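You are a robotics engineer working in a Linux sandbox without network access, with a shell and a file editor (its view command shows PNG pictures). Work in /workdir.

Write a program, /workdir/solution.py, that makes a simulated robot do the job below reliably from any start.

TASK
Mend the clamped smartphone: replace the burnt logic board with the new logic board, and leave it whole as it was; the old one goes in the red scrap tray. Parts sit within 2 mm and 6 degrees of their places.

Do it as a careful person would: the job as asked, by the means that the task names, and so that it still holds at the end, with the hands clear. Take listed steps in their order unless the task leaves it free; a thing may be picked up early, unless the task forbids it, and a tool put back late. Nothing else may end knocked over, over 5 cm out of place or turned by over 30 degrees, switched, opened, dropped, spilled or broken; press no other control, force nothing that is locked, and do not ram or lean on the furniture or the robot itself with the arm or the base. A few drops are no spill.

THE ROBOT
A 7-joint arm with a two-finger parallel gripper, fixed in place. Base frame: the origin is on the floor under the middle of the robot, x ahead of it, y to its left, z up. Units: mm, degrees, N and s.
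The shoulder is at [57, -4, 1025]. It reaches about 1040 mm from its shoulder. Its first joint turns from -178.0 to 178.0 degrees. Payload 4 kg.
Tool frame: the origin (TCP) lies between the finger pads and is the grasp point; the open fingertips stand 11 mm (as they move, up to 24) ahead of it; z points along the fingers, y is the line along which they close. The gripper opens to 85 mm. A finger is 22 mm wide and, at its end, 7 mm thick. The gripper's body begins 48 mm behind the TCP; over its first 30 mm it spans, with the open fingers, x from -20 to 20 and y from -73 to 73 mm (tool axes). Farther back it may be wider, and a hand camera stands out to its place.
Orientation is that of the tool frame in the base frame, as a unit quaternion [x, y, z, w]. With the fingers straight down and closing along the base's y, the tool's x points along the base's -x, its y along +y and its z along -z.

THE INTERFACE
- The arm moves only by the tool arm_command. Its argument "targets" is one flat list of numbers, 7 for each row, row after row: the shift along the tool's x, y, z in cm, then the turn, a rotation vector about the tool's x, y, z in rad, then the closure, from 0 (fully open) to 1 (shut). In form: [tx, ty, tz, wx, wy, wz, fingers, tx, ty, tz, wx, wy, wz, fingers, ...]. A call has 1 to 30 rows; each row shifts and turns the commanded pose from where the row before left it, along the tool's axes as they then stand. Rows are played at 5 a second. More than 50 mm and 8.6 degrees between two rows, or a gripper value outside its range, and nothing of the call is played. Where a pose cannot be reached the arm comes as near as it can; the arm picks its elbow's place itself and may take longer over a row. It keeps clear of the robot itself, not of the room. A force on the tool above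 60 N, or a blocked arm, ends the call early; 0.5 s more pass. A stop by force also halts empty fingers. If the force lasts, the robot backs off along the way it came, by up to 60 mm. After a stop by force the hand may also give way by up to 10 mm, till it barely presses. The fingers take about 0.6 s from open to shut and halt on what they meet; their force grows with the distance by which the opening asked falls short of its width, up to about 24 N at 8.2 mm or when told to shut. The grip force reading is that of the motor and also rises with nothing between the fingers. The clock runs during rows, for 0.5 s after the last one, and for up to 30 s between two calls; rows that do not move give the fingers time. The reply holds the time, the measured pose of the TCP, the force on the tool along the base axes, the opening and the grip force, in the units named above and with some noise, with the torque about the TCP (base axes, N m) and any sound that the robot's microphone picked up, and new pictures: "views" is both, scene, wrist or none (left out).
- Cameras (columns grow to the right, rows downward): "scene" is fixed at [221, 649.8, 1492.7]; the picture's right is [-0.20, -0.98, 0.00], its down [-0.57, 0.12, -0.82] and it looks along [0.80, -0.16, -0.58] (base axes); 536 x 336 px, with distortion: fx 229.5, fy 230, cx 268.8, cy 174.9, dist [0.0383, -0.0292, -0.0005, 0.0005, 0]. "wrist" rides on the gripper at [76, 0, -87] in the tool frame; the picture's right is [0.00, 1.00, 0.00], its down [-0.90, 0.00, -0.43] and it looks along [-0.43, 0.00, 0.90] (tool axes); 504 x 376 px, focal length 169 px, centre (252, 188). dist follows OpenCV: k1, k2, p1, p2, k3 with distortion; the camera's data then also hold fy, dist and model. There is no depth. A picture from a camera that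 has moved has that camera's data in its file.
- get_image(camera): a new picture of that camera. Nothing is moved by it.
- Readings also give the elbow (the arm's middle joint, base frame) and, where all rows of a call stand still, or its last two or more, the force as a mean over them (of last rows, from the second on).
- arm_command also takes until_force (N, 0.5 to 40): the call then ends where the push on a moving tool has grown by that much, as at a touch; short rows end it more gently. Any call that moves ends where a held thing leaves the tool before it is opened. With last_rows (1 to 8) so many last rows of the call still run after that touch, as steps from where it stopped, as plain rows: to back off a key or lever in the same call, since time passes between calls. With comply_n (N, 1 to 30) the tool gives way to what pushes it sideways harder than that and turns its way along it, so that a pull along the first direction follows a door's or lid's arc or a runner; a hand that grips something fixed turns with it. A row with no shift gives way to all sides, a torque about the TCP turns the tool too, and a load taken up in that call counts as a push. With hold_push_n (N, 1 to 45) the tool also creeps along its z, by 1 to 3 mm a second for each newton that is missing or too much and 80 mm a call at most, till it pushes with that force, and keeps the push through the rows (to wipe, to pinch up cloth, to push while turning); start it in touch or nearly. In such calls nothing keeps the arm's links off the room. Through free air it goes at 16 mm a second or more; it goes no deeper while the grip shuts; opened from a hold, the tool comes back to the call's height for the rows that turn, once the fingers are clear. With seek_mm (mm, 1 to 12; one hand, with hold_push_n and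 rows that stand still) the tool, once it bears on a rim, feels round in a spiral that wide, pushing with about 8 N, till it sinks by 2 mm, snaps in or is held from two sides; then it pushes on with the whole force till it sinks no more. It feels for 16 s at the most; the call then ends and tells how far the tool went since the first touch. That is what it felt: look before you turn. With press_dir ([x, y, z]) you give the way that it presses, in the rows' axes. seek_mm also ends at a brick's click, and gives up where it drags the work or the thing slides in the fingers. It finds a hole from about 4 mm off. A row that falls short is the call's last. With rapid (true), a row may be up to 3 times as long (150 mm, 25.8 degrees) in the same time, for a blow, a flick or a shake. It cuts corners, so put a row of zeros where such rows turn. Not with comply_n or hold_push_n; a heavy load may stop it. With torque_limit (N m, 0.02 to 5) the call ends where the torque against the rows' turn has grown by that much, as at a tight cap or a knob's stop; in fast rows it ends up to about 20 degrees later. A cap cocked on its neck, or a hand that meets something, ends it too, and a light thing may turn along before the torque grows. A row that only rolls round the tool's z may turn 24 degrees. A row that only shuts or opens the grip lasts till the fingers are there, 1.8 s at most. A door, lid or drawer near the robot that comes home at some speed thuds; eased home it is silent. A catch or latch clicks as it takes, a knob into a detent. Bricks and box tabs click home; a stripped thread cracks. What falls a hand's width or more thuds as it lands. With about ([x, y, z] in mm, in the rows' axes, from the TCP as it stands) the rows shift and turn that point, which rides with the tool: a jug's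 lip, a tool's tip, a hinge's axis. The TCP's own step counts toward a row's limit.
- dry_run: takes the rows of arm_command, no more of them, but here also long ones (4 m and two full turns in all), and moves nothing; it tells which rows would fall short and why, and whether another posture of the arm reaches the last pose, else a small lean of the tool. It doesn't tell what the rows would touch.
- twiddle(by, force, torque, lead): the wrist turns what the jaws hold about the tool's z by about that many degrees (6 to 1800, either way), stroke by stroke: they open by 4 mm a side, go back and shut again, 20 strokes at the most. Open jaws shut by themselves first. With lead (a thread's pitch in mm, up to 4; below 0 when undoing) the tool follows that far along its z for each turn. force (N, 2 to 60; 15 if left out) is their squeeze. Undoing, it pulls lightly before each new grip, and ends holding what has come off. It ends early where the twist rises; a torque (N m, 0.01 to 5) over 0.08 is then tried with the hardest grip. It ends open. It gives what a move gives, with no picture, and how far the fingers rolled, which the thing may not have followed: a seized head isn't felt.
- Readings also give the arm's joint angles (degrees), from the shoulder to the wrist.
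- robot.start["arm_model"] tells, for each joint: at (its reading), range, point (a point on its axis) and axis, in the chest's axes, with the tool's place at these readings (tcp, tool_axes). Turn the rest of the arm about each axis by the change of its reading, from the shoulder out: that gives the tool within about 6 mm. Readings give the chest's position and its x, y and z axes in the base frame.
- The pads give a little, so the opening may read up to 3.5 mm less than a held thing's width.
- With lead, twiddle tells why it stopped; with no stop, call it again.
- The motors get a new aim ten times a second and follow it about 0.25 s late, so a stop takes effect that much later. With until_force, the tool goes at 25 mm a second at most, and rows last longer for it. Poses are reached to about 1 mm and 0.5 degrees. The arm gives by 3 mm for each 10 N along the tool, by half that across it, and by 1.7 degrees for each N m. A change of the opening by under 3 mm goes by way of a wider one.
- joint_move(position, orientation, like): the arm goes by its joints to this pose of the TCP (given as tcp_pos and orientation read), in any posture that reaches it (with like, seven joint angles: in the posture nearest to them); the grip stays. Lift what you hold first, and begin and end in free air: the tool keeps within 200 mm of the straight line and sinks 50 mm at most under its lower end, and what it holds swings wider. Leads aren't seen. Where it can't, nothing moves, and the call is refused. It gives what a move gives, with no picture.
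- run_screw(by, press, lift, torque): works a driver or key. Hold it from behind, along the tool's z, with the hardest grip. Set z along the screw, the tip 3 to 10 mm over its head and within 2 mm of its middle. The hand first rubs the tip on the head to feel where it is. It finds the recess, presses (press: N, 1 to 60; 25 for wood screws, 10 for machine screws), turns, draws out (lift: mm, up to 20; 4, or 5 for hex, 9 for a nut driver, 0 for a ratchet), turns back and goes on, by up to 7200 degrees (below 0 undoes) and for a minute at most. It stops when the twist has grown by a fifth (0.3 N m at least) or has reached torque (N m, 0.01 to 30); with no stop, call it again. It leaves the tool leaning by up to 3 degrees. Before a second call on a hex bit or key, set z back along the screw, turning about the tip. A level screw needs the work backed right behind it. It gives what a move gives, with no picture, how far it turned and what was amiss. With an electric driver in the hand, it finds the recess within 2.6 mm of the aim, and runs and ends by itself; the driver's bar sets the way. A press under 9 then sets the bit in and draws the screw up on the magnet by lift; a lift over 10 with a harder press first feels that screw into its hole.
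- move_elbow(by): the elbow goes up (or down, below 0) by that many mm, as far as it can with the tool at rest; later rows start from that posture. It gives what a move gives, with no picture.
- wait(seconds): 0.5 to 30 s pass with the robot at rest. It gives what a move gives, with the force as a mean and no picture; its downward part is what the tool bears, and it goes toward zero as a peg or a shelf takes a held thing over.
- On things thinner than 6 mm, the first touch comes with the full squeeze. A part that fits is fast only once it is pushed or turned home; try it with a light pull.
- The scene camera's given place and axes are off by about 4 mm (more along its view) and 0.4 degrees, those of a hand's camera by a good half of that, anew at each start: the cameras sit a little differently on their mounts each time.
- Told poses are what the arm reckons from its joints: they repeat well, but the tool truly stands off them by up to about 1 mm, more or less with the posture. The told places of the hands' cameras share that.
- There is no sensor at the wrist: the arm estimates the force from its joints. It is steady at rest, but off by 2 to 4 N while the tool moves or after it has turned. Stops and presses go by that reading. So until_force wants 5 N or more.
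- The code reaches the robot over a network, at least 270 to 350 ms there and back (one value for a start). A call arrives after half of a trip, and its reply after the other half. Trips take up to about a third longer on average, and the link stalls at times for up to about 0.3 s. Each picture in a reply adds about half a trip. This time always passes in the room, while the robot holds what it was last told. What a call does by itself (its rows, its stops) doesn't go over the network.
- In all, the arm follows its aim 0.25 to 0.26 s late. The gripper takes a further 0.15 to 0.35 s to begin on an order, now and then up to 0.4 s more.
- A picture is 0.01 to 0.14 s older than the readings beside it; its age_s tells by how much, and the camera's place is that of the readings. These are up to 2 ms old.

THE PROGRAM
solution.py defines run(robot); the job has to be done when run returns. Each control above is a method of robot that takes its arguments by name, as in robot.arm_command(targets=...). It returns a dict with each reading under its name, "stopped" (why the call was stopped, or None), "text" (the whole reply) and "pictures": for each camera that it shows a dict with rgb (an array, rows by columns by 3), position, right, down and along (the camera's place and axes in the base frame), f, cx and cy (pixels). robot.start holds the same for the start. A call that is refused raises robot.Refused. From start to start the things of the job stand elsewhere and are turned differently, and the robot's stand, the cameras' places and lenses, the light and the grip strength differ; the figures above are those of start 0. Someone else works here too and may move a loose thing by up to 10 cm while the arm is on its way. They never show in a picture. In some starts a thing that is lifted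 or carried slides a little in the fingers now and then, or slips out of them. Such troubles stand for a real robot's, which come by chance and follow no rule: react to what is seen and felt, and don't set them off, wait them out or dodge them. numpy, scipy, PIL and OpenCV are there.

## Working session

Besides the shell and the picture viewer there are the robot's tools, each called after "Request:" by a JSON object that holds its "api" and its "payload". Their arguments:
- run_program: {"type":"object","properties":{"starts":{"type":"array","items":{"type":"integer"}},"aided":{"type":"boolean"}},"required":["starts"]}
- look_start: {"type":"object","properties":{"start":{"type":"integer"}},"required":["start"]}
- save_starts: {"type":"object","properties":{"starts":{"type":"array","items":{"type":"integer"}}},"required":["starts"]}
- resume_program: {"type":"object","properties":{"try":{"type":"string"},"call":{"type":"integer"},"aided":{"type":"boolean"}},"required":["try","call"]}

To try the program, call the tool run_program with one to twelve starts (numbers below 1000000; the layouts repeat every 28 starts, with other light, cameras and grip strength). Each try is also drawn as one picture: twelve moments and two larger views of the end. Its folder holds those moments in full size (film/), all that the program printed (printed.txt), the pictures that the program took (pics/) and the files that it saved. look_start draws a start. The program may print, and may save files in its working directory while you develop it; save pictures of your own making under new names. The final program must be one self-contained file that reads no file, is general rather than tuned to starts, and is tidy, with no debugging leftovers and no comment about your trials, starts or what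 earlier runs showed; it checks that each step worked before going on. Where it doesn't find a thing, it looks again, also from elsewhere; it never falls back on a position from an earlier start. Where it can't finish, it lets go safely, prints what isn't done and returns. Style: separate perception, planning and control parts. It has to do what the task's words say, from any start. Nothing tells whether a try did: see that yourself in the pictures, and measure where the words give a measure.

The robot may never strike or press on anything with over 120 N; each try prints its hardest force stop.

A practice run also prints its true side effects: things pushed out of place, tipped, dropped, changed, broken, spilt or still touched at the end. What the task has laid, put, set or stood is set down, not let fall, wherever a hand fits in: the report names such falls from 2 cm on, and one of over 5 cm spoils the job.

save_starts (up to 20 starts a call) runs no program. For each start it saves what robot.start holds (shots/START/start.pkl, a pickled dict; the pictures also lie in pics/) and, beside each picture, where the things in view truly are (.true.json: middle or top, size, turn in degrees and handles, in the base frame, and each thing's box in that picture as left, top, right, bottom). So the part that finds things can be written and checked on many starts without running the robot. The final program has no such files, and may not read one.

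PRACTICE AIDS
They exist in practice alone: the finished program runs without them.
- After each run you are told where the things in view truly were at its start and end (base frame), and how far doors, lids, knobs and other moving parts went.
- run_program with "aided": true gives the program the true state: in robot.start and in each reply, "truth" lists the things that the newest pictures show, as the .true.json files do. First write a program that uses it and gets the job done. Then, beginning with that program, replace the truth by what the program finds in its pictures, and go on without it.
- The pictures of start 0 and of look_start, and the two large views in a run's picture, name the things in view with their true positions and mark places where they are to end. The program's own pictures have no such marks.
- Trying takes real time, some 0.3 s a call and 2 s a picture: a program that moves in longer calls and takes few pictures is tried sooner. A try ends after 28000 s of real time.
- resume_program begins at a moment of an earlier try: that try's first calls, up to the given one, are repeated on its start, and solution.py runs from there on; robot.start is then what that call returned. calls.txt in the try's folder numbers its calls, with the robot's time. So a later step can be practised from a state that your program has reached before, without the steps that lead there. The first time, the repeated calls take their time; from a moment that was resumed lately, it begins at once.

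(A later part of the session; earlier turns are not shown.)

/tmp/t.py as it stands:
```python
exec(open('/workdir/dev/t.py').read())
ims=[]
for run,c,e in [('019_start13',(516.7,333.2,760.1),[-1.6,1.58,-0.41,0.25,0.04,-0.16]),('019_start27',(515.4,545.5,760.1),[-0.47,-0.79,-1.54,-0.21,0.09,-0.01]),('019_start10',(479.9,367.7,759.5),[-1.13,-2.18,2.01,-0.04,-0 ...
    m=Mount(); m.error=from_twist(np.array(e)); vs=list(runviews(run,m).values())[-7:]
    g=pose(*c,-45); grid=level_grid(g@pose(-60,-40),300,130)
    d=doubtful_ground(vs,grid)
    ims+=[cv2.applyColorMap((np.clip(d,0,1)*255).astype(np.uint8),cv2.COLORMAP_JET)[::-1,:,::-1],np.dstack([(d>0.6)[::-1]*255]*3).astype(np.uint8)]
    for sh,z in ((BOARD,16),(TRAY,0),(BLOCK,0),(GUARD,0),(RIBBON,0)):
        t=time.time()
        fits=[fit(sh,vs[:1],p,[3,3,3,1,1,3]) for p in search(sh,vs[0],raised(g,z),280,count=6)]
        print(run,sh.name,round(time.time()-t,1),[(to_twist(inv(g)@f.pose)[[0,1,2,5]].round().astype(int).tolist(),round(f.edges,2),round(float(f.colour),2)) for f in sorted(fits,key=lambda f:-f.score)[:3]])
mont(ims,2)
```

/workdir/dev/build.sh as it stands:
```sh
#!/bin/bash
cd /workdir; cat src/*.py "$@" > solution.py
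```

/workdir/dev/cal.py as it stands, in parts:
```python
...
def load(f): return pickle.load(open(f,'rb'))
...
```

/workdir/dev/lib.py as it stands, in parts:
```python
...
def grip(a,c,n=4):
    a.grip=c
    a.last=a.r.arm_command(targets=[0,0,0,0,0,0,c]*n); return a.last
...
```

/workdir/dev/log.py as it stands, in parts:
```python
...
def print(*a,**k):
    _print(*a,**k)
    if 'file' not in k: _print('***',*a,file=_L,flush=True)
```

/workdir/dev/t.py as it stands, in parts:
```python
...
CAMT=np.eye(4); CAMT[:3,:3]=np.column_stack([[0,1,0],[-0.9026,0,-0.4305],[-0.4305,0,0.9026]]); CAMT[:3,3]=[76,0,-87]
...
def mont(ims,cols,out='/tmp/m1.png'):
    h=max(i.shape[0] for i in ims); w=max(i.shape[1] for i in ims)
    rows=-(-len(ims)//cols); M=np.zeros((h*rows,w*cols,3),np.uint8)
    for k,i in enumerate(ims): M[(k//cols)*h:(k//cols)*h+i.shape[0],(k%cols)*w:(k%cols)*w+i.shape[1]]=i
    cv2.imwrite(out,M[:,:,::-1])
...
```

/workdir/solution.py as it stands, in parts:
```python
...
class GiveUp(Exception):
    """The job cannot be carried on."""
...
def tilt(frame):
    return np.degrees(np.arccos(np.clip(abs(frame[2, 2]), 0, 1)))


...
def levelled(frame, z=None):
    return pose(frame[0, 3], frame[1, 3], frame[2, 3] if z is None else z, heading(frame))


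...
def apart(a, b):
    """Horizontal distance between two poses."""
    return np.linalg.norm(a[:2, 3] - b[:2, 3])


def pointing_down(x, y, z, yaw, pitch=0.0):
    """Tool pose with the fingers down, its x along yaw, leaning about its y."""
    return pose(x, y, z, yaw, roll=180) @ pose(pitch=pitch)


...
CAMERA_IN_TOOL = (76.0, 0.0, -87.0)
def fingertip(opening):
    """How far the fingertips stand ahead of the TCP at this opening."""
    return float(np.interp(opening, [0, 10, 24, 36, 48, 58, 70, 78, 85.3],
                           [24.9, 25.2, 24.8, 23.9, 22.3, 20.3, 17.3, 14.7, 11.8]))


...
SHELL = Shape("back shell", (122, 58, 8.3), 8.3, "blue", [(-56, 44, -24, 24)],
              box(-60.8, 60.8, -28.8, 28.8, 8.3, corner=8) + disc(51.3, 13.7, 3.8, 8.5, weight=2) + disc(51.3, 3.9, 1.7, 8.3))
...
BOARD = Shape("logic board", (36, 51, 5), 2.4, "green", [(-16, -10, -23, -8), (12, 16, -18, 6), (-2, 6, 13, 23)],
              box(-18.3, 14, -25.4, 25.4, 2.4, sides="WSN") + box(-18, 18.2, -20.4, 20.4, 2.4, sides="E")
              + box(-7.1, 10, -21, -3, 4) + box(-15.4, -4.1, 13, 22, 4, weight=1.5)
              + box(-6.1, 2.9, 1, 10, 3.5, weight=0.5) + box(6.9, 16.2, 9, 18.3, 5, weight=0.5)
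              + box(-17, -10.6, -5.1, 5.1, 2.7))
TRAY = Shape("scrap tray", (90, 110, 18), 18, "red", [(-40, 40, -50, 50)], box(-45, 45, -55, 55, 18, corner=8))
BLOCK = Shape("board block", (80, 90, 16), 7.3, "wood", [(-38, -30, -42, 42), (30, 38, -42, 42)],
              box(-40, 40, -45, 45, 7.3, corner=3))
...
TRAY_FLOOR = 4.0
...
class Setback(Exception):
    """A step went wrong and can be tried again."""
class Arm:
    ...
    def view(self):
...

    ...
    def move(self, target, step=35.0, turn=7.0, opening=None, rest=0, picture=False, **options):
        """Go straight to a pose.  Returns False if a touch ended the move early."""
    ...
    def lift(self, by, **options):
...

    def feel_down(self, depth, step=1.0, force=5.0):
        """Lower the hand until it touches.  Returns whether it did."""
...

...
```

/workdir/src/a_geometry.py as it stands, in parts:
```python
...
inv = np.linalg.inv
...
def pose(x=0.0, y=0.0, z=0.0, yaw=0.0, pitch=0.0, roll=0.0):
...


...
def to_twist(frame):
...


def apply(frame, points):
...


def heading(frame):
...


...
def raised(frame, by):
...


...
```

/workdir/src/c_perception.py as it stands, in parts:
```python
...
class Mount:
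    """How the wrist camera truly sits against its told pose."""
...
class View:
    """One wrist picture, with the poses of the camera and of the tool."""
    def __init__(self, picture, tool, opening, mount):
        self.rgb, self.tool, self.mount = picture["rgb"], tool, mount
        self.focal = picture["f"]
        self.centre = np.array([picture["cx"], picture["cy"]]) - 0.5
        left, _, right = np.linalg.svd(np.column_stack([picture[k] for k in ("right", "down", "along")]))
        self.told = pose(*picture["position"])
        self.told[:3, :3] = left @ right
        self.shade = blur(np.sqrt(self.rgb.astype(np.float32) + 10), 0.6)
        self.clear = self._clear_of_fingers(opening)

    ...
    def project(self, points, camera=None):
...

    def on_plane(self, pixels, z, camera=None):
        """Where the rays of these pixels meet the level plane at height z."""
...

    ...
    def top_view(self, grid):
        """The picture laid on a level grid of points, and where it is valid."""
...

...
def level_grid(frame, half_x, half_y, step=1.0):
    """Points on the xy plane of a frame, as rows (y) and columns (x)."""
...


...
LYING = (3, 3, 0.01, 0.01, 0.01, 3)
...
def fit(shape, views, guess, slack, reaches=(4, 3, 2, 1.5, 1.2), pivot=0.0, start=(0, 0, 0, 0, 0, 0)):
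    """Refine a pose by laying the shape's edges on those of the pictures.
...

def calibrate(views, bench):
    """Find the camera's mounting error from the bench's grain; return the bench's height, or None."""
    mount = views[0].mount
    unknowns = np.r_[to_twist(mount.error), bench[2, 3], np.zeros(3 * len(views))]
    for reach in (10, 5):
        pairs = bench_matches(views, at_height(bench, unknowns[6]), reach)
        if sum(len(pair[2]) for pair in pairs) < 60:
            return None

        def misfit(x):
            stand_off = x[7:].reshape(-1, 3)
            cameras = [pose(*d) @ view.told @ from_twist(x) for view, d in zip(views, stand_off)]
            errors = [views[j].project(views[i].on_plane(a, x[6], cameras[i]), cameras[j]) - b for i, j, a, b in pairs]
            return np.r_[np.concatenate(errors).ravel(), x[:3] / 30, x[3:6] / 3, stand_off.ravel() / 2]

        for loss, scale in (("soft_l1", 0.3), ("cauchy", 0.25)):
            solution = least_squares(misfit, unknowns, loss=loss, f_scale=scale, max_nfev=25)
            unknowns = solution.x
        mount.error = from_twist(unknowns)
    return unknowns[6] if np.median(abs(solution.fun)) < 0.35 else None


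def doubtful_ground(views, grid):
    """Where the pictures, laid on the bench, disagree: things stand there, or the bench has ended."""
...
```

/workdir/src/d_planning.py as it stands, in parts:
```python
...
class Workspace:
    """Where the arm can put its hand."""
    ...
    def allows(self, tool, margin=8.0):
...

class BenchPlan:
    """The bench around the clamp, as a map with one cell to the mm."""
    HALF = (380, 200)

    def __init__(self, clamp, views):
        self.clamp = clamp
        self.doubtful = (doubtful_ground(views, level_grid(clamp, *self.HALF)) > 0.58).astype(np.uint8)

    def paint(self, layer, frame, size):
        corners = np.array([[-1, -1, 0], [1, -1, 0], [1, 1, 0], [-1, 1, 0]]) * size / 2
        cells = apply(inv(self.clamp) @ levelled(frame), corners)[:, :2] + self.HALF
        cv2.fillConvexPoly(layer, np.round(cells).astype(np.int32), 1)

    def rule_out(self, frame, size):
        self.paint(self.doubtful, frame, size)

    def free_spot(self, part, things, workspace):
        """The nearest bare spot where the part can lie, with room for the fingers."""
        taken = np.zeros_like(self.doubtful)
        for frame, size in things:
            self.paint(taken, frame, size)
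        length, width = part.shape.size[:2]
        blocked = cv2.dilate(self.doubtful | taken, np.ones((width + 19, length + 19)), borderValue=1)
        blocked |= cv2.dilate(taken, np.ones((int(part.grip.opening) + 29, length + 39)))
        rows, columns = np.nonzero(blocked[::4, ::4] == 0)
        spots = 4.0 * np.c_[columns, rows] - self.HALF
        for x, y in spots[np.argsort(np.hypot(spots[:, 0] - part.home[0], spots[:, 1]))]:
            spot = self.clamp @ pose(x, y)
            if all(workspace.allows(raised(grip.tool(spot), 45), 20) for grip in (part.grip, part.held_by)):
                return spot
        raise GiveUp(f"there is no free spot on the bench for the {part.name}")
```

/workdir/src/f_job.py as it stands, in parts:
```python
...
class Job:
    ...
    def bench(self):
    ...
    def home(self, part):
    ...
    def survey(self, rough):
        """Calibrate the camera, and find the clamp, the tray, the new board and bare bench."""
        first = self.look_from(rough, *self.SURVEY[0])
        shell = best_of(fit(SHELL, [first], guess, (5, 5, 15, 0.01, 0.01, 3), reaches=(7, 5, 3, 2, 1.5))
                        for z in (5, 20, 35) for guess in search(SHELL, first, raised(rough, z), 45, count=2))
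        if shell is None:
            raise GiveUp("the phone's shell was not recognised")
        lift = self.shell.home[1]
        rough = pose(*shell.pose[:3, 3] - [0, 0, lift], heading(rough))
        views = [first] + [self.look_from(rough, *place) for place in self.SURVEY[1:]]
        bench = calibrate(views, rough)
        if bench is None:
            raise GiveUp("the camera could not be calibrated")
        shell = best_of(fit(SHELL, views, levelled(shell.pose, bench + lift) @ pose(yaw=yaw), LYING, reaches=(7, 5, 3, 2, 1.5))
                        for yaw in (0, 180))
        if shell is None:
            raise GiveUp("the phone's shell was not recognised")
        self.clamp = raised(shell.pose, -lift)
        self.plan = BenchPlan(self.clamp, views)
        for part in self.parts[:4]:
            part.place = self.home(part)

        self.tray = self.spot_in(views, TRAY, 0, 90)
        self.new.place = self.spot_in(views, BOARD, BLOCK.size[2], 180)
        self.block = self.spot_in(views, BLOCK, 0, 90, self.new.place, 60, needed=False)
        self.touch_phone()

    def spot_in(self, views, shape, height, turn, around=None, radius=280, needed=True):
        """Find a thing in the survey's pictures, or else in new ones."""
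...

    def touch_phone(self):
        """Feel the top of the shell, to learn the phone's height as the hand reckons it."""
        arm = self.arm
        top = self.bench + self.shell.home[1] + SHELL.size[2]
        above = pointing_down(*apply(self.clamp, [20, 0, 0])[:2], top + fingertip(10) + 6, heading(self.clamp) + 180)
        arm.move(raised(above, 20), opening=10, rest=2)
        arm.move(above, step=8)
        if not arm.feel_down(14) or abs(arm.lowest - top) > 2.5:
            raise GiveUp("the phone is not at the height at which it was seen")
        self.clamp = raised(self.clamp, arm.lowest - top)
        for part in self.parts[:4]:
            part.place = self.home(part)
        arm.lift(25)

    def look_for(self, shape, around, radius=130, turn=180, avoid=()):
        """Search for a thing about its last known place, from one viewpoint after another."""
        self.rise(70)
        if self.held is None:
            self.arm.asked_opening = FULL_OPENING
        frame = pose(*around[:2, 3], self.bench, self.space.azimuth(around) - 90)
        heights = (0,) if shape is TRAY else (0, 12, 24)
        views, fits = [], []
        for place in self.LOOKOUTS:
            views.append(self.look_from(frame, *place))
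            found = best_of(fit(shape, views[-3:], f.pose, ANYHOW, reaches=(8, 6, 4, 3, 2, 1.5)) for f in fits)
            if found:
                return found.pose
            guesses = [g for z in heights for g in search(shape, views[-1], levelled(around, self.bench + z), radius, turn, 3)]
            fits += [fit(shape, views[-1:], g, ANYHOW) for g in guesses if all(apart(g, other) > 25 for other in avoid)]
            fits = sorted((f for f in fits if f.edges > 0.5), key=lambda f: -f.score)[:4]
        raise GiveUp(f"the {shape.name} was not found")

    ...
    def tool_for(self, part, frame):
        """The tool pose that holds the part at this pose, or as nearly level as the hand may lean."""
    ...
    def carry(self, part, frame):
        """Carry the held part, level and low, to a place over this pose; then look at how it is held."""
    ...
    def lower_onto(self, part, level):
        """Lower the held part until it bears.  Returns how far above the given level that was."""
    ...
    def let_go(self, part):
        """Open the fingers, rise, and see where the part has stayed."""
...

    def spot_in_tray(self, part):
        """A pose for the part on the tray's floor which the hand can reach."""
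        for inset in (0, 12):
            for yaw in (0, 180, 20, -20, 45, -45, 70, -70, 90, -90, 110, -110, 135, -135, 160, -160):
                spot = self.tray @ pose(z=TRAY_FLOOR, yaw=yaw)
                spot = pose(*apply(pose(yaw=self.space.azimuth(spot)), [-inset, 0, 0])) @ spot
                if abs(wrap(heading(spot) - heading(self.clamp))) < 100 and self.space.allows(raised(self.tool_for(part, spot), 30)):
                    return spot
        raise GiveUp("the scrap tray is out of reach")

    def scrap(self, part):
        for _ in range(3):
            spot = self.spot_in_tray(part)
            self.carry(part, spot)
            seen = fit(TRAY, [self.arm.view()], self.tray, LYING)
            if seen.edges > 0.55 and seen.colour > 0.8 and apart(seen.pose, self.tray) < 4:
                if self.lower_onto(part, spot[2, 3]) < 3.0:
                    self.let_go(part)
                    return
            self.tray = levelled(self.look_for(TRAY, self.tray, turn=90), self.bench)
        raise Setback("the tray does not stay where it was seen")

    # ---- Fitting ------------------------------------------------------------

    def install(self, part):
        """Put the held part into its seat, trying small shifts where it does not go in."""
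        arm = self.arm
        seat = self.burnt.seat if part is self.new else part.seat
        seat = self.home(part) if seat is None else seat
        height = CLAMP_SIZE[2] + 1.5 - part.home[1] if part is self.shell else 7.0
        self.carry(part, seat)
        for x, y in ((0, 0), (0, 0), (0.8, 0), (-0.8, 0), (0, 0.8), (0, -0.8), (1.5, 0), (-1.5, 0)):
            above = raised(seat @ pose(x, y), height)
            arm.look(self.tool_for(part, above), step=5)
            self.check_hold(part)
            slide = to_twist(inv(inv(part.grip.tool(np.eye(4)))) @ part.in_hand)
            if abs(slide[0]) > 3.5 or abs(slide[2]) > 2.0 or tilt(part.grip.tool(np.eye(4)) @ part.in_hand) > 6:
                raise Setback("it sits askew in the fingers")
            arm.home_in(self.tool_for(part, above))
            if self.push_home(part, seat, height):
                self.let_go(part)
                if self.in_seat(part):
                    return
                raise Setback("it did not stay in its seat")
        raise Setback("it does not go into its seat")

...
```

View /workdir/runs/020_start0/film.png

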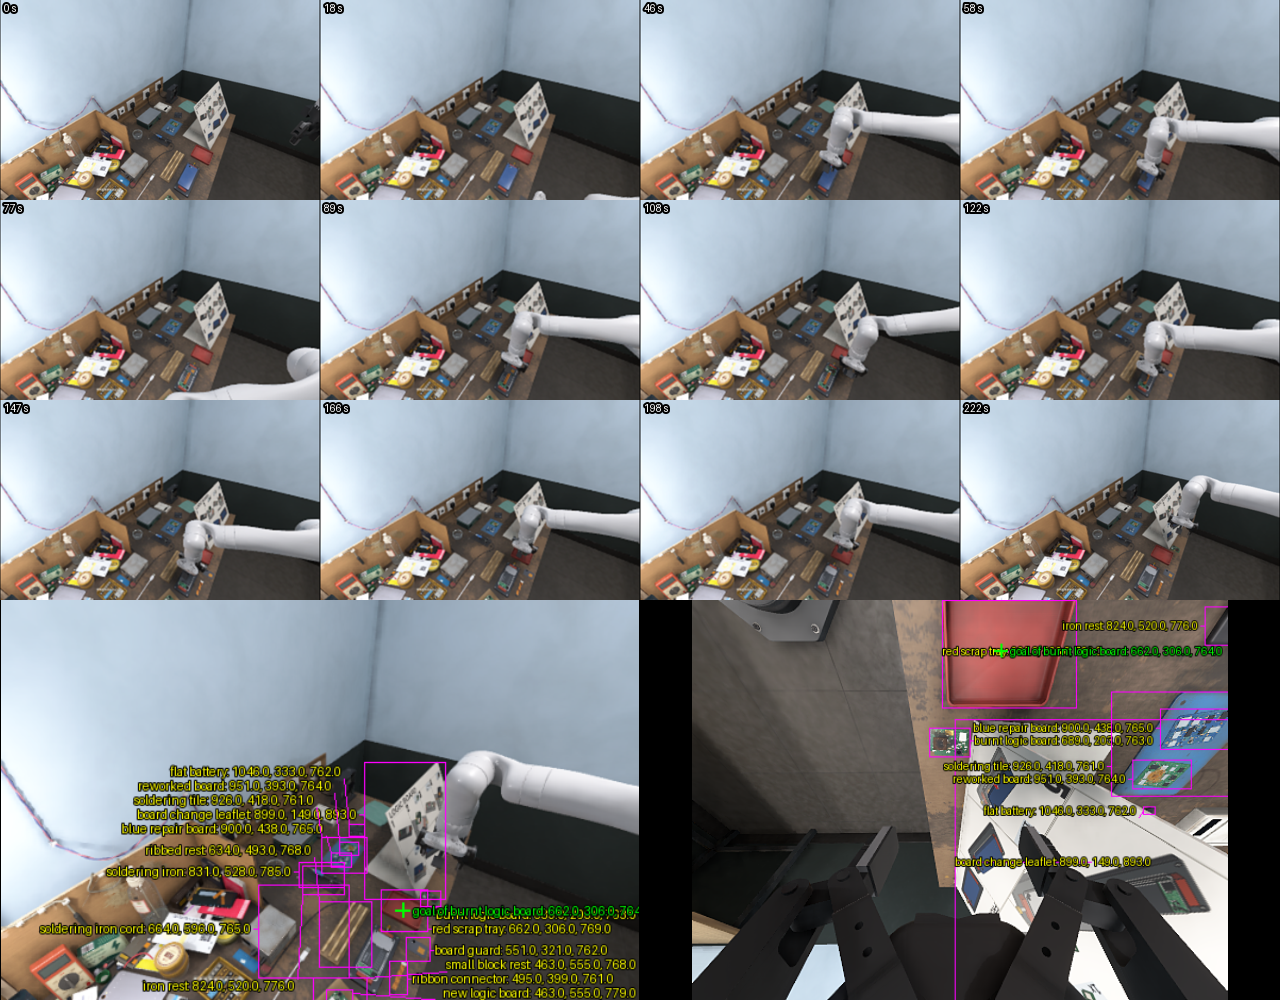

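```bash
cd /workdir && tail -12 runs/020_start0/calls.txt | cut -c1-300; sed -n 1,40p runs/020_start0/log.txt | cut -c1-200; ls runs/020_start0/film
```

```text
86 187.7 s arm_command
87 191.2 s arm_command
88 196.3 s arm_command
89 198.0 s arm_command
90 202.7 s arm_command
91 206.2 s arm_command
92 211.3 s arm_command
93 213.0 s arm_command
94 214.9 s arm_command
95 216.9 s arm_command
96 219.0 s arm_command
97 221.4 s arm_command
#0 t0.0 __init__<__init__ tip[456.3  58.8] low1074.4 y180 p0.0 w85.3 F[0 0 0]   PIC off[-0.3 -0.9 -0.3]
#1 t1.1 find_phone<work tip[456.5  58. ] low1113.2 y180 p-0.1 w85.3 F[-1  1  0]  
#2 t9.6 unfold<find_phone tip[354.  259.7] low1088.5 y41 p24.9 w85.3 F[3 0 0]  
#3 t10.9 find_phone<work tip[354.2 261.1] low1088.6 y42 p25.0 w85.3 F[ 1 -1  1]   PIC off[-1.  -0.9 -0.3]
#4 t13.8 look_from<survey tip[449.8 342.9] low879.8 y42 p25.0 w85.3 F[2 2 2]   PIC off[-0.8 -1.2 -0.5]
      fit  shell survey<_sv2 n1 [551.7 437.8 777.9  -0.   -0.  -44.9] d[ -4.3 -10.3  17.8   0.   -0.   -0.7] e0.95 c1.00 s1.00
      fit  shell survey<_sv2 n1 [551.7 437.8 777.9  -0.   -0.  135.1] d[ 4.1 10.4 17.8 -0.   0.   0.5] e0.83 c0.99 s1.00
      fit  shell survey<_sv2 n1 [551.7 437.8 778.   -0.   -0.  -45. ] d[ 0.3 -1.6  2.8 -0.  -0.  -0.8] e0.94 c1.00 s1.00
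      fit  shell survey<_sv2 n1 [551.6 437.7 778.   -0.    0.  135.1] d[-0.3  1.6  2.9  0.   0.   0.5] e0.83 c0.99 s1.00
      fit  shell survey<_sv2 n1 [551.6 437.8 778.   -0.   -0.  -45. ] d[  3.8   6.2 -12.2  -0.   -0.   -0.8] e0.95 c1.00 s1.00
      fit  shell survey<_sv2 n1 [546.7 442.7 778.    0.    0.  135. ] d[  4.3  -6.2 -12.2   0.   -0.    0.4] e0.67 c1.00 s1.00
#5 t18.3 look_from<survey tip[362.8 457.4] low821.8 y42 p25.0 w85.3 F[ 2 -1  3]   PIC off[-0.7 -1.  -0.4]
#6 t21.0 look_from<survey tip[497.2 294.7] low812.3 y42 p24.8 w85.3 F[1 0 2]   PIC off[-1.  -1.  -0.2]
#7 t23.2 look_from<survey tip[474.3 396.3] low829.7 y42 p0.0 w85.3 F[2 0 3]   PIC off[-0.7 -1.  -0.3]
#8 t27.3 look_from<survey tip[505.2 401.1] low821.9 y132 p24.9 w85.3 F[1 0 1]   PIC off[-0.5 -1.  -0.4]
#9 t29.7 look_from<survey tip[460.2 510.5] low819.4 y132 p0.1 w85.3 F[0 1 2]   PIC off[-0.3 -1.2 -0.2]
#10 t31.7 look_from<survey tip[510.  425.6] low823.1 y132 p-9.8 w85.3 F[-1  1  1]   PIC off[-0.3 -0.8 -0.6]
#11 t33.3 look_from<survey tip[556.  434.6] low819.9 y132 p-0.1 w85.3 F[-1  1  3]   PIC off[-0.5 -1.  -0.3]
      fit  shell survey<_sv2 n8 [552.  437.6 780.4  -0.   -0.  -44.8] d[ 0.4  0.1  0.   0.  -0.   0.1] e0.82 c0.98 s1.00
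      fit  shell survey<_sv2 n8 [552.  437.6 780.4  -0.    0.  135.2] d[-0.4 -0.1  0.  -0.   0.   0.2] e0.67 c0.98 s1.00
      fit p tray spot_in<survey n1 [173.2 -17.3  -0.   -0.    0.    0.2] d[ 0.3 -1.3  0.   0.  -0.   1.5] e0.99 c1.00 s1.00
      fit p tray spot_in<survey n1 [160.2 -17.4  -0.   -0.    0.   -0.2] d[-0.8 -0.3  0.   0.  -0.  -1.4] e0.70 c0.97 s1.00
      fit p tray spot_in<survey n1 [173.2 -26.1  -0.   -0.    0.    0.2] d[ 0.3  0.9  0.   0.  -0.  -1. ] e0.75 c0.95 s1.00
      fit p tray spot_in<survey n1 [173.2  -6.   -0.   -0.    0.   -0.1] d[ 1.2 -1.   0.  -0.  -0.   1.2] e0.57 c0.96 s1.00
      fit p tray spot_in<survey n8 [172.6 -15.5  -0.   -0.    0.   -0. ] d[-0.6  1.9 -0.  -0.  -0.  -0.2] e0.93 c1.00 s1.00
      fit p tray spot_in<survey n8 [159.8 -15.5  -0.   -0.    0.   -0.1] d[-0.4  1.8 -0.  -0.  -0.   0.1] e0.65 c0.98 s1.00
      fit p tray spot_in<survey n8 [172.6 -25.8  -0.   -0.    0.   -0. ] d[-0.7  0.3  0.   0.  -0.  -0.2] e0.63 c0.95 s1.00
      fit  board spot_in<survey n1 [-144.5   19.1   17.    -0.     0.   -14.5] d[ 0.7 -0.7  1.   0.  -0.   0.5] e0.80 c0.72 s1.00
      fit  board spot_in<survey n1 [-153.6    0.4   11.1    0.     0.   165.1] d[ 4.3 -2.3 -4.9  0.  -0.   0.1] e0.32 c0.55 s1.00
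      fit  board spot_in<survey n1 [-157.7   17.6    8.6   -0.     0.  -105. ] d[-2.7 -7.7 -7.4  0.   0.  -0. ] e0.46 c0.43 s1.00
      fit  board spot_in<survey n1 [-140.9   14.7   14.8   -0.     0.   -40.9] d[-0.4  0.6 -1.2 -0.  -0.  -0.9] e0.24 c0.67 s1.00
      fit  board spot_in<survey n8 [-145.3   19.9   15.6   -0.     0.   -14.9] d[-1.   0.6 -1.4 -0.  -0.  -0.4] e0.77 c0.78 s1.00
      fit  block spot_in<survey n1 [-145.1   20.     0.    -0.     0.   -14.8] d[0.1 0.1 0.  0.  0.  0.4] e0.99 c0.34 s1.00
      fit  block spot_in<survey n1 [-148.6    6.7    0.    -0.     0.   -14.7] d[ 0.2 -2.7 -0.  -0.   0.   0.5] e0.58 c0.29 s1.00
      fit  block spot_in<survey n1 [-141.5   13.9    0.    -0.     0.  -104.8] d[-0.1  0.2  0.  -0.   0.   0.1] e0.53 c0.25 s1.00
      fit  block spot_in<survey n1 [-141.5   13.9    0.     0.     0.    75.2] d[ 0.1 -0.2  0.   0.  -0.   0.7] e0.53 c0.25 s1.00
      fit  block spot_in<survey n8 [-145.3   20.     0.    -0.     0.   -14.9] d[-0.2 -0.1 -0.  -0.  -0.  -0.1] e0.92 c0.36 s1.00
#12 t45.6 touch_phone<survey tip[19.   0.6] low54.6 y-180 p0.0 w9.4 F[1 1 1]  
#13 t47.1 touch_phone<survey tip[19.5  1.3] low33.8 y-180 p0.0 w9.4 F[0 2 3]  
#14 t50.6 feel_down<touch_phone tip[19.4  0.9] low26.6 y-180 p0.0 w9.4 F[0 0 1] stopped in row 13: the force on the tool changed by as much  
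00_0s.png
01_18s.png
02_46s.png
03_58s.png
04_77s.png
05_89s.png
06_108s.png
07_122s.png
08_147s.png
09_166s.png
10_198s.png
11_222s.png
```

```bash
cd /workdir && cat > /tmp/a.py <<'E'
exec(open('/workdir/dev/t.py').read())
for s in range(28):
    T={}
    for f in glob.glob(f'/workdir/shots/{s}/pics/*.true.json'):
        d=json.load(open(f)); d=d if isinstance(d,list) else d.get('things',d)
        for t in d: T[t['name']]=t
    if s==0: print(T.keys()); print([t for n,t in T.items() if 'leaflet' in n])
    sh=T.get('back shell')
    if sh is None: print(s,'no shell');continue
    C=pose(*sh['centre'][:2],760,-45)
    out=[]
    for n,t in T.items():
        c=apply(inv(C),t['centre']); sz=t['size']
        if c[2]+sz[2]/2>30 and np.hypot(c[0],c[1])<600: out.append(f"{n}:{c.round().astype(int).tolist()} {[int(x) for x in sz]} y{t.get('yaw',0)+45:.0f}")
    print(s,'; '.join(out))
E
python3 /tmp/a.py | cut -c1-600
```

```text
dict_keys(['new logic board', 'back shell', 'red scrap tray'])
[]Traceback (most recent call last):
  File "/tmp/a.py", line 13, in <module>
    c=apply(inv(C),t['centre']); sz=t['size']
                   ~^^^^^^^^^^
KeyError: 'centre'
```

```bash
cd /workdir && cat > /tmp/b.py <<'E'
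exec(open('/workdir/dev/t.py').read())
R=pickle.load(open('/workdir/runs/020_start0/views.pkl','rb'))
for n,p,tool,op,me,C,tr in R[::2]:
    told=pose(*p['position']); l,_,r=np.linalg.svd(np.column_stack([p[k] for k in ('right','down','along')])); told[:3,:3]=l@r
    d=told@inv(tool@CAMT)
    print(n,(told[:3,3]-(tool@CAMT)[:3,3]),to_twist(d)[3:],to_twist(inv(tool@CAMT)@told)[3:],round(heading(tool)),p.get('age_s'))
E
python3 /tmp/b.py
```

```text
0 [-0.3 -0.9 -0.3] [-0.06 -0.02  0.17] [-0.02  0.02 -0.18] 180 0.022
4 [-0.79 -1.19 -0.55] [-0.    0.    0.17] [-0.    0.   -0.17] 42 0.053
6 [-1.03 -0.96 -0.18] [ 0.02 -0.02  0.1 ] [ 0.03  0.01 -0.1 ] 42 0.052
8 [-0.51 -0.98 -0.43] [-0.01 -0.04  0.11] [-0.03  0.02 -0.11] 132 0.03
10 [-0.25 -0.79 -0.56] [-0.05 -0.08  0.03] [-0.09  0.03 -0.01] 132 0.035
16 [-0.49 -0.95 -0.12] [0.03 0.04 0.12] [ 0.05  0.04 -0.11] 135 0.029
26 [-0.17 -0.75  0.01] [-0.05  0.07  0.16] [ 0.01 -0.01 -0.18] 135 0.029
32 [-0.32 -0.81 -0.1 ] [-0.03 -0.02  0.02] [-0.03 -0.   -0.02] 135 0.027
44 [-0.62 -0.87 -0.4 ] [-0.11  0.01  0.01] [-0.07 -0.07 -0.05] 136 0.055
47 [-0.37 -1.03 -0.22] [0.05 0.02 0.03] [ 0.04  0.03 -0.02] 135 0.052
55 [-0.43 -0.87 -0.04] [-0.04 -0.05  0.08] [-0.06  0.05 -0.06] 135 0.04
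61 [-0.38 -1.42 -0.  ] [ 0.02 -0.04  0.1 ] [-0.01  0.09 -0.05] 135 0.033
67 [-0.27 -0.75 -0.19] [ 0.01 -0.04  0.  ] [-0.02  0.03  0.02] 135 0.049
77 [-0.62 -0.98 -0.17] [-0.03  0.04  0.06] [ 0.01  0.   -0.08] 135 0.04
80 [-0.7  -1.06 -0.11] [-0.02 -0.08  0.12] [-0.08  0.11 -0.06] 135 0.051
83 [-0.74 -1.09  0.03] [-0.07 -0.03  0.07] [-0.01  0.1  -0.03] 27 0.046
86 [-1.1  -0.67 -0.32] [-0.08 -0.08  0.07] [ 0.04  0.11 -0.07] 27 0.033
88 [-0.57 -1.18 -0.05] [-0.04 -0.02  0.15] [-0.04  0.09 -0.12] 135 0.046
91 [-0.89 -0.91 -0.22] [-0.04 -0.06 -0.  ] [0.03 0.06 0.03] 27 0.037
```

```bash
cd /workdir && ls shots/0/pics; cat shots/0/pics/*scene*.true.json | head -c 900; echo; python3 - <<'E'
import pickle
R=pickle.load(open('/workdir/runs/020_start0/views.pkl','rb'))
for r in R:
    for t in r[-1] or []:
        if 'leaf' in t['name']: L=t
print(L)
E
```

```text
000_scene.json
000_scene.png
000_scene.true.json
000_wrist.json
000_wrist.png
000_wrist.true.json
{"time_s": 0.0, "things": [{"name": "new logic board", "centre": [463.0, 555.0, 779.0], "size": [36.0, 51.0, 5.0], "yaw": -60.0, "tilt": 0, "foot_top_z": [776.0, 781.0], "box": [273, 327, 295, 353]}, {"name": "back shell", "centre": [551.0, 439.0, 784.0], "size": [122.0, 58.0, 9.0], "yaw": -45.0, "tilt": 0, "foot_top_z": [780.0, 788.0], "box": [298, 276, 332, 320]}, {"name": "red scrap tray", "top": [662.0, 306.0, 764.0], "size": [84.0, 104.0], "yaw": -45.0}]}
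{'name': 'board change leaflet', 'centre': [898.0, 148.0, 893.0], 'size': [420.0, 193.0, 265.0], 'yaw': -49.0, 'tilt': 0, 'foot_top_z': [760.0, 1025.0]}
```

```bash
cd /workdir && cat > /tmp/a.py <<'E'
exec(open('/workdir/dev/t.py').read())
ims=[]
for s in range(0,28,2):
    im=cv2.imread(f'/workdir/shots/{s}/pics/000_scene.png')[:,:,::-1].copy()
    cv2.putText(im,str(s),(5,20),0,0.7,(255,0,0),2); ims.append(im[60:,100:500])
mont(ims[:12],3)
E
python3 /tmp/a.py
```

```text
(no output)
```

View /tmp/m1.png

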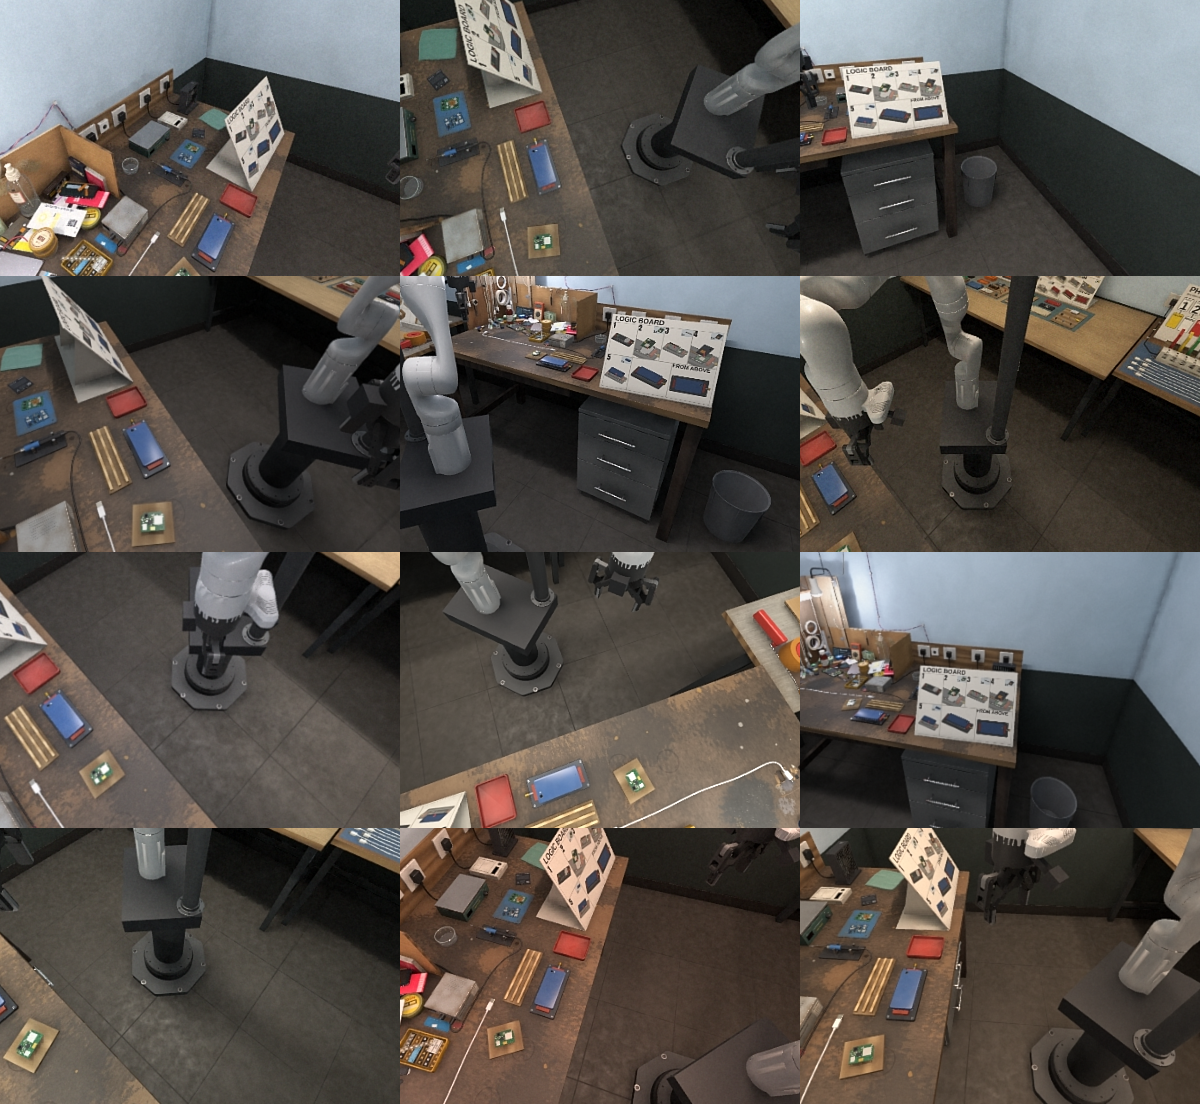

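```bash
cd /workdir && cat >> dev/t.py <<'E'
def logviews(run):
    """views of a logged run, by call number"""
    R=pickle.load(open(f'/workdir/runs/{run}/views.pkl','rb')); files=sorted(glob.glob(f'/workdir/runs/{run}/pics/*_wrist.png')); out={}
    m=Mount(); m.error=R[-1][4]
    for (n,p,tool,op,me,C,tr),f in zip(R,files):
        p=dict(p); p['rgb']=cv2.imread(f)[:,:,::-1].copy(); v=View(p,tool,op,m); v.truth=tr; v.name=n; v.opening=op; out[n]=v
    return out,R[-1][5]
E
cat > /tmp/a.py <<'E'
exec(open('/workdir/dev/t.py').read())
V,C=logviews('020_start0')
views=[V[n] for n in range(4,12)]
C=raised(C,1.3)
g=level_grid(C,380,200)
d=doubtful_ground(views,g)
top=np.zeros(g.shape); cnt=np.zeros(g.shape[:2])
for v in views[:3]:
    rgb,val=v.top_view(g); top+=rgb*val[...,None]; cnt+=val
top=(top/np.maximum(cnt,1)[...,None]).astype(np.uint8)
o=top.copy(); o[d>0.58]=(o[d>0.58]*0.5+[0,0,127]).astype(np.uint8)
mont([top[::-1],o[::-1]],1)
E
python3 /tmp/a.py
```

```text
(no output)
```

View /tmp/m1.png

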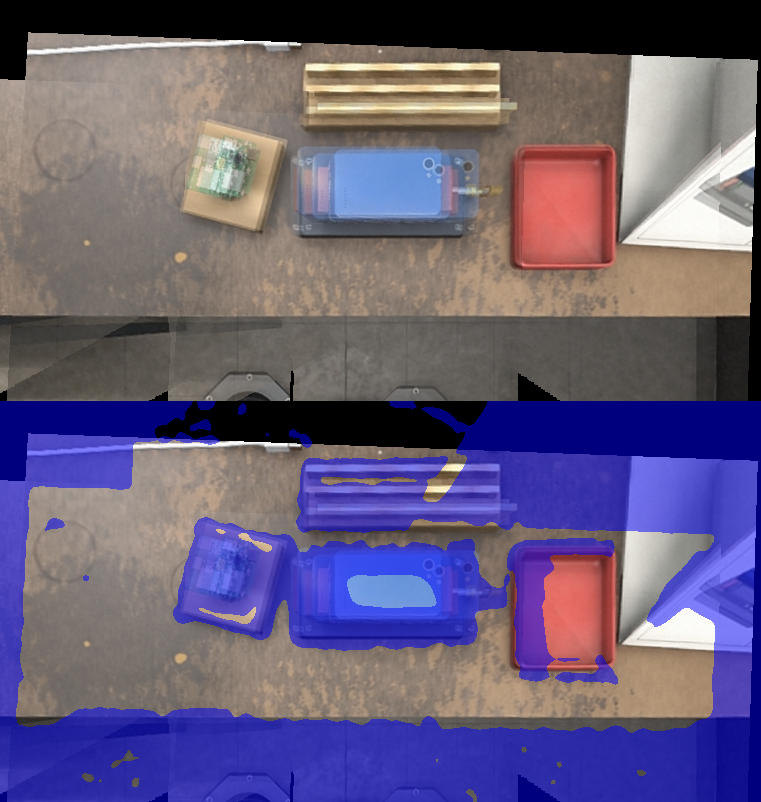

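```bash
cd /workdir && cat > /tmp/a.py <<'E'
exec(open('/workdir/dev/t.py').read())
L={}
for s in range(40):
    T={}
    for f in glob.glob(f'/workdir/shots/{s}/pics/*.true.json'):
        for t in json.load(open(f))['things']: T[t['name']]=t
    st=pickle.load(open(f'/workdir/shots/{s}/start.pkl','rb')); sp=Workspace(st)
    R=pose(*sp.shoulder[:2],760,-45)
    g=lambda n: apply(inv(R),T[n].get('centre',T[n].get('top')))[:2] if n in T else None
    ph,tr,nb=g('back shell'),g('red scrap tray'),g('new logic board')
    if ph is None and tr is not None: ph=tr-[172,-15]
    print(s,sp.shoulder.round(),None if ph is None else ph.round(),None if tr is None or ph is None else (tr-ph).round(),None if nb is None or ph is None else ((nb-ph).round(),round(np.hypot(*nb)),T['new logic board']['yaw']+45))
E
python3 /tmp/a.py
```

```text
0 [  60.    0. 1025.] [ 37. 658.] [173. -16.] (array([-144.,   20.]), 686, -15.0)
1 [  60.    0. 1025.] [-62. 658.] [172. -15.] (array([-179.,   52.]), 749, -2.0)
2 [  60.   -0. 1025.] [-13. 658.] [172. -15.] (array([-202.,   59.]), 748, -13.0)
3 [  60.    0. 1025.] [ 87. 607.] [172. -15.] (array([-143.,   62.]), 672, -1.0)
4 [  60.    0. 1025.] [ 87. 607.] [172. -15.] (array([-199.,    0.]), 618, -12.0)
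5 [  60.    0. 1025.] [ 38. 558.] [172. -15.] (array([-182.,   62.]), 637, -33.0)
6 [  60.    0. 1025.] [ 88. 608.] [173. -16.] (array([-177.,   62.]), 676, -24.0)
7 [  60.    0. 1025.] [-13. 657.] [172. -15.] (array([-202.,  -22.]), 671, -6.0)
8 [  60.    0. 1025.] [-62. 658.] [172. -15.] (array([-139.,   51.]), 736, -1.0)
9 [  60.    0. 1025.] [-63. 607.] [172. -15.] (array([-156.,   69.]), 711, 14.0)
10 [  60.    0. 1025.] [ 38. 558.] [172. -15.] (array([-198.,   61.]), 639, -5.0)
11 [  60.    0. 1025.] [-13. 658.] [172. -15.] (array([-152.,  -30.]), 648, 28.0)
12 [  60.   -0. 1025.] [-13. 658.] [172. -15.] (array([-187.,   12.]), 699, -5.0)
13 [  60.    0. 1025.] [ 88. 557.] [172. -15.] (array([-197.,   13.]), 581, -11.0)
14 [  60.    0. 1025.] [-62. 658.] [172. -15.] (array([-200.,   62.]), 766, 8.0)
15 [  60.   -0. 1025.] [-13. 658.] [172. -15.] (array([-179.,   64.]), 747, 31.0)
16 [  60.    0. 1025.] [ 37. 558.] [172. -15.] (array([-152.,   73.]), 641, 22.0)
17 [  60.    0. 1025.] [-112.  607.] [172. -15.] (array([-187.,    2.]), 679, -12.0)
18 [  60.   -0. 1025.] [-12. 608.] [172. -15.] (array([-178.,  -13.]), 625, 20.0)
19 [  60.    0. 1025.] [-12. 608.] [172. -15.] (array([-147.,   52.]), 679, 7.0)
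20 [  60.    0. 1025.] [ 38. 607.] [172. -15.] (array([-170.,   70.]), 690, 33.0)
21 [  60.   -0. 1025.] [-63. 607.] [172. -15.] (array([-189.,   74.]), 727, 7.0)
22 [  60.    0. 1025.] [-113.  658.] [173. -16.] (array([-171.,   58.]), 770, 16.0)
23 [  60.   -0. 1025.] [ 37. 607.] [172. -15.] (array([-164.,   38.]), 658, 7.0)
24 [  60.    0. 1025.] [-13. 658.] [172. -15.] (array([-184.,   30.]), 715, -24.0)
25 [  60.   -0. 1025.] [-13. 658.] [172. -15.] (array([-177.,  -25.]), 660, -21.0)
26 [  60.   -0. 1025.] [-13. 557.] [172. -15.] (array([-198.,   54.]), 646, 22.0)
27 [  60.   -0. 1025.] [-63. 708.] [173. -16.] (array([-187.,  -37.]), 716, 4.0)
28 [  60.    0. 1025.] [ 38. 657.] [172. -15.] (array([-146.,   20.]), 686, -15.0)
29 [  60.    0. 1025.] [-62. 657.] [172. -15.] (array([-178.,   51.]), 748, -3.0)
30 [  60.   -0. 1025.] [-13. 658.] [172. -15.] (array([-202.,   59.]), 748, -13.0)
31 [  60.   -0. 1025.] [ 87. 608.] [172. -15.] (array([-143.,   62.]), 672, -1.0)
32 [  60.    0. 1025.] [ 87. 607.] [172. -15.] (array([-199.,    0.]), 618, -12.0)
33 [  60.    0. 1025.] [ 37. 558.] [172. -15.] (array([-182.,   62.]), 637, -33.0)
34 [  60.    0. 1025.] [ 87. 607.] [172. -15.] (array([-177.,   62.]), 675, -24.0)
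35 [  60.    0. 1025.] [-13. 658.] [172. -15.] (array([-202.,  -23.]), 670, -6.0)
36 [  60.    0. 1025.] [-62. 658.] [172. -15.] (array([-139.,   51.]), 736, -1.0)
37 [  60.    0. 1025.] [-63. 607.] [172. -15.] (array([-156.,   69.]), 711, 14.0)
38 [  60.   -0. 1025.] [ 37. 558.] [172. -15.] (array([-198.,   61.]), 639, -5.0)
39 [  60.    0. 1025.] [-13. 658.] [172. -15.] (array([-152.,  -30.]), 648, 28.0)
```

```bash
cd /workdir && python3 - <<'E'
import re
def sub(f,a,b):
    s=open(f).read(); assert s.count(a)==1,(f,a,s.count(a)); open(f,'w').write(s.replace(a,b))
P='src/c_perception.py'
sub(P,'self.told = pose(*picture["position"])','self.told = pose(*apply(tool, CAMERA_IN_TOOL))')
sub(P,'''def calibrate(views, bench):
    """Find the camera's mounting error from the bench's grain; return the bench's height, or None."""
''','''def calibrate(views, bench, felt=False):
    """Find the camera's mounting error from the bench's grain; return the bench's height, or None.

    If the given bench's height has been felt, it is taken as it is.
    """
''')
sub(P,'''            errors = [views[j].project(views[i].on_plane(a, x[6], cameras[i]), cameras[j]) - b for i, j, a, b in pairs]
            return np.r_[np.concatenate(errors).ravel(), x[:3] / 30, x[3:6] / 3, stand_off.ravel() / 2]
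''','''            z = bench[2, 3] if felt else x[6]
            errors = [views[j].project(views[i].on_plane(a, z, cameras[i]), cameras[j]) - b for i, j, a, b in pairs]
            return np.r_[np.concatenate(errors).ravel(), x[:3] / 30, x[3:6] / 3, x[6] - z, stand_off.ravel() / 2]
''')
P='src/d_planning.py'
s=open(P).read(); i=s.index('class BenchPlan:')
s=s[:i]+'''class BenchPlan:
    """The bench around the clamp, as a map with one cell to the mm."""
    HALF = (380, 200)

    def __init__(self, clamp, tray, views):
        self.clamp = clamp
        self.doubtful = (doubtful_ground(views, level_grid(clamp, *self.HALF)) > 0.58).astype(np.uint8)
        # A tall leaflet stands behind the tray, where the hand would meet it.
        self.doubtful[:, self.HALF[0] + int((inv(clamp) @ tray)[0, 3]):] = 1

    def paint(self, layer, frame, size):
        corners = np.array([[-1, -1, 0], [1, -1, 0], [1, 1, 0], [-1, 1, 0]]) * size / 2
        cells = apply(inv(self.clamp) @ levelled(frame), corners)[:, :2] + self.HALF
        cv2.fillConvexPoly(layer, np.round(cells).astype(np.int32), 1)

    def rule_out(self, frame, size):
        self.paint(self.doubtful, frame, size)

    def free_spot(self, part, things, workspace):
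        """The nearest bare spot where the part can lie, with room for the fingers."""
        taken = np.zeros_like(self.doubtful)
        for frame, size in things:
            self.paint(taken, frame, size)
        length, width = part.shape.size[:2]
        for margin in (9, 6, 3, 0):
            blocked = cv2.dilate(self.doubtful, np.ones((width + 2 * margin + 1, length + 2 * margin + 1)), borderValue=1)
            blocked |= cv2.dilate(taken, np.ones((int(part.grip.opening) + 2 * margin + 19, length + 2 * margin + 25)))
            rows, columns = np.nonzero(blocked[::3, ::3] == 0)
            spots = 3.0 * np.c_[columns, rows] - self.HALF
            for x, y in spots[np.argsort(np.hypot(spots[:, 0] - part.home[0], spots[:, 1]))]:
                spot = self.clamp @ pose(x, y)
                if all(workspace.allows(raised(grip.tool(spot), 45), 15) for grip in (part.grip, part.held_by)):
                    return spot
        raise GiveUp(f"there is no free spot on the bench for the {part.name}")


'''
open(P,'w').write(s)
P='src/f_job.py'
sub(P,'''        self.clamp = raised(shell.pose, -lift)
        self.plan = BenchPlan(self.clamp, views)
        for part in self.parts[:4]:
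            part.place = self.home(part)

        self.tray = self.spot_in(views, TRAY, 0, 90)
        self.new.place = self.spot_in(views, BOARD, BLOCK.size[2], 180)
        self.block = self.spot_in(views, BLOCK, 0, 90, self.new.place, 60, needed=False)
        self.touch_phone()
''','''        felt = self.touch_shell(shell.pose)
        calibrate(views, raised(felt, -lift), felt=True)
        self.clamp = raised(fit(SHELL, views, felt, LYING).pose, -lift)
        for part in self.parts[:4]:
            part.place = self.home(part)

        self.tray = self.spot_in(views, TRAY, 0, 90)
        self.new.place = self.spot_in(views, BOARD, BLOCK.size[2], 180)
        self.block = self.spot_in(views, BLOCK, 0, 90, self.new.place, 60, needed=False)
        self.plan = BenchPlan(self.clamp, self.tray, views)
''')
s=open(P).read(); i=s.index('    def touch_phone(self):'); j=s.index('    def look_for(')
s=s[:i]+'''    def touch_shell(self, seen):
        """Feel the top of the shell.  Returns its pose, at the height that the hand reckons."""
        arm = self.arm
        top = seen[2, 3] + SHELL.size[2]
        above = pointing_down(*apply(seen, [20, 0, 0])[:2], top + fingertip(10) + 6, heading(seen) + 180)
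        arm.move(raised(above, 20), opening=10, rest=2)
        for _ in range(3):
            arm.move(above, step=8)
            if arm.feel_down(16) and abs(arm.lowest - top) < 3.5:
                felt = raised(seen, arm.lowest - top)
                arm.lift(25)
                return felt
        raise GiveUp("the phone is not at the height at which it was seen")

'''+s[j:]
i=s.index('    def spot_in_tray(self, part):'); j=s.index('    # ---- Fitting')
s=s[:i]+'''    def spot_in_tray(self, part):
        """A pose for the part on the tray's floor, as far toward the clamp and the robot as the fingers allow."""
        toward = np.sign(inv(self.tray)[:2, :3] @ self.clamp[:3, :3] @ [-1, -0.7, 0])
        for yaw in (-15, -30, -45, -60, -75, -90, -105, -120, 0, 30, 60, 90):
            spot = pose(*self.tray[:2, 3], self.bench + TRAY_FLOOR, heading(self.clamp) + yaw)
            turn = abs(inv(self.tray) @ spot)[:2, :2]
            across = pose(yaw=part.held_by.yaw)[:2, :2]
            extent = np.maximum(turn @ part.shape.size[:2], turn @ abs(across) @ [30, part.held_by.opening + 16])
            shift = toward * np.maximum((np.array(TRAY.size[:2]) - extent) / 2 - 10, 0)
            spot = self.tray @ pose(*shift) @ inv(self.tray) @ spot
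            if self.space.allows(raised(self.tool_for(part, spot), 30)):
                return spot
        raise GiveUp("the scrap tray is out of reach")

    def scrap(self, part):
        for _ in range(3):
            spot = self.spot_in_tray(part)
            self.carry(part, spot)
            seen = fit(TRAY, [self.arm.view()], self.tray, LYING)
            if seen.edges > 0.55 and seen.colour > 0.35 and apart(seen.pose, self.tray) < 4:
                if self.lower_onto(part, spot[2, 3]) < 3.0:
                    self.let_go(part)
                    return
            self.tray = levelled(self.look_for(TRAY, self.tray, turn=90), self.bench)
        raise Setback("the tray does not stay where it was seen")

'''+s[j:]
s=s.replace('''            slide = to_twist(inv(inv(part.grip.tool(np.eye(4)))) @ part.in_hand)
            if abs(slide[0]) > 3.5 or abs(slide[2]) > 2.0 or tilt(part.grip.tool(np.eye(4)) @ part.in_hand) > 6:
''','''            slide = part.grip.tool(np.eye(4)) @ part.in_hand
            if abs(slide[0, 3]) > 3.5 or abs(slide[2, 3]) > 2.0 or tilt(slide) > 6:
''')
open(P,'w').write(s)
E
dev/build.sh dev/log.py; python3 -c "import ast;ast.parse(open('/workdir/solution.py').read())"
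```

```text
(no output)
```

Request:
{"api": "run_program", "payload": {"starts": [0], "aided": true}}

```text
start 0: the program ran to its end; ended at 417 s after 216 calls; force stops 0; side effects: none; picture: runs/021_start0/film.png
truly, at the start (base frame, mm): new logic board middle [463.0, 555.0, 779.0], turned -60.0 degrees; back shell middle [551.0, 439.0, 784.0], turned -45.0 degrees; red scrap tray top [662.0, 306.0, 764.0], turned -45.0 degrees
truly, at the end (base frame, mm): back shell middle [551.0, 439.0, 784.0], turned -45.0 degrees; burnt logic board middle [651.0, 309.0, 767.0], turned -60.0 degrees; red scrap tray top [663.0, 307.0, 764.0], turned -45.0 degrees; ribbed rest middle [634.0, 493.0, 768.0], turned -45.0 degrees; small block rest middle [463.0, 555.0, 768.0], turned -60.0 degrees; red scrap tray middle [663.0, 307.0, 769.0], turned -45.0 degrees; data cable USB plug middle [590.0, 617.0, 764.0], turned -45.0 degrees; soldering iron cord middle [664.0, 596.0, 765.0]; soldering iron middle [831.0, 528.0, 785.0], turned 45.0 degrees; soldering station middle [652.0, 707.0, 783.0], turned -45.0 degrees; sim tray middle [578.0, 714.0, 761.0], turned -124.0 degrees; iron rest middle [824.0, 520.0, 776.0], turned -45.0 degrees; soldering station dial middle [613.0, 743.0, 780.0], turned to 0.0 degrees (shut 0.0, open 140.0); stencil pouch middle [607.0, 763.0, 761.0], turned -134.0 degrees; gasket card middle [549.0, 780.0, 769.0], turned -132.0 degrees; connector strip middle [525.0, 779.0, 766.0], turned -42.0 degrees
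truly, parts that move: soldering station dial turns from 0 (shut) to 140 (open) degrees: 0 at the start, 0 to 0 on the way, 0 at the end; tweezer leg turns from 0 (shut) to 3 (open) degrees: -0 at the start, -0 to -0 on the way, -0 at the end
done: take the back shell off
done: take the board guard off
done: take the ribbon connector off
done: put the burnt logic board in the scrap tray
done: fit the new logic board
done: fit the ribbon connector
done: fit the board guard
done: fit the back shell
```

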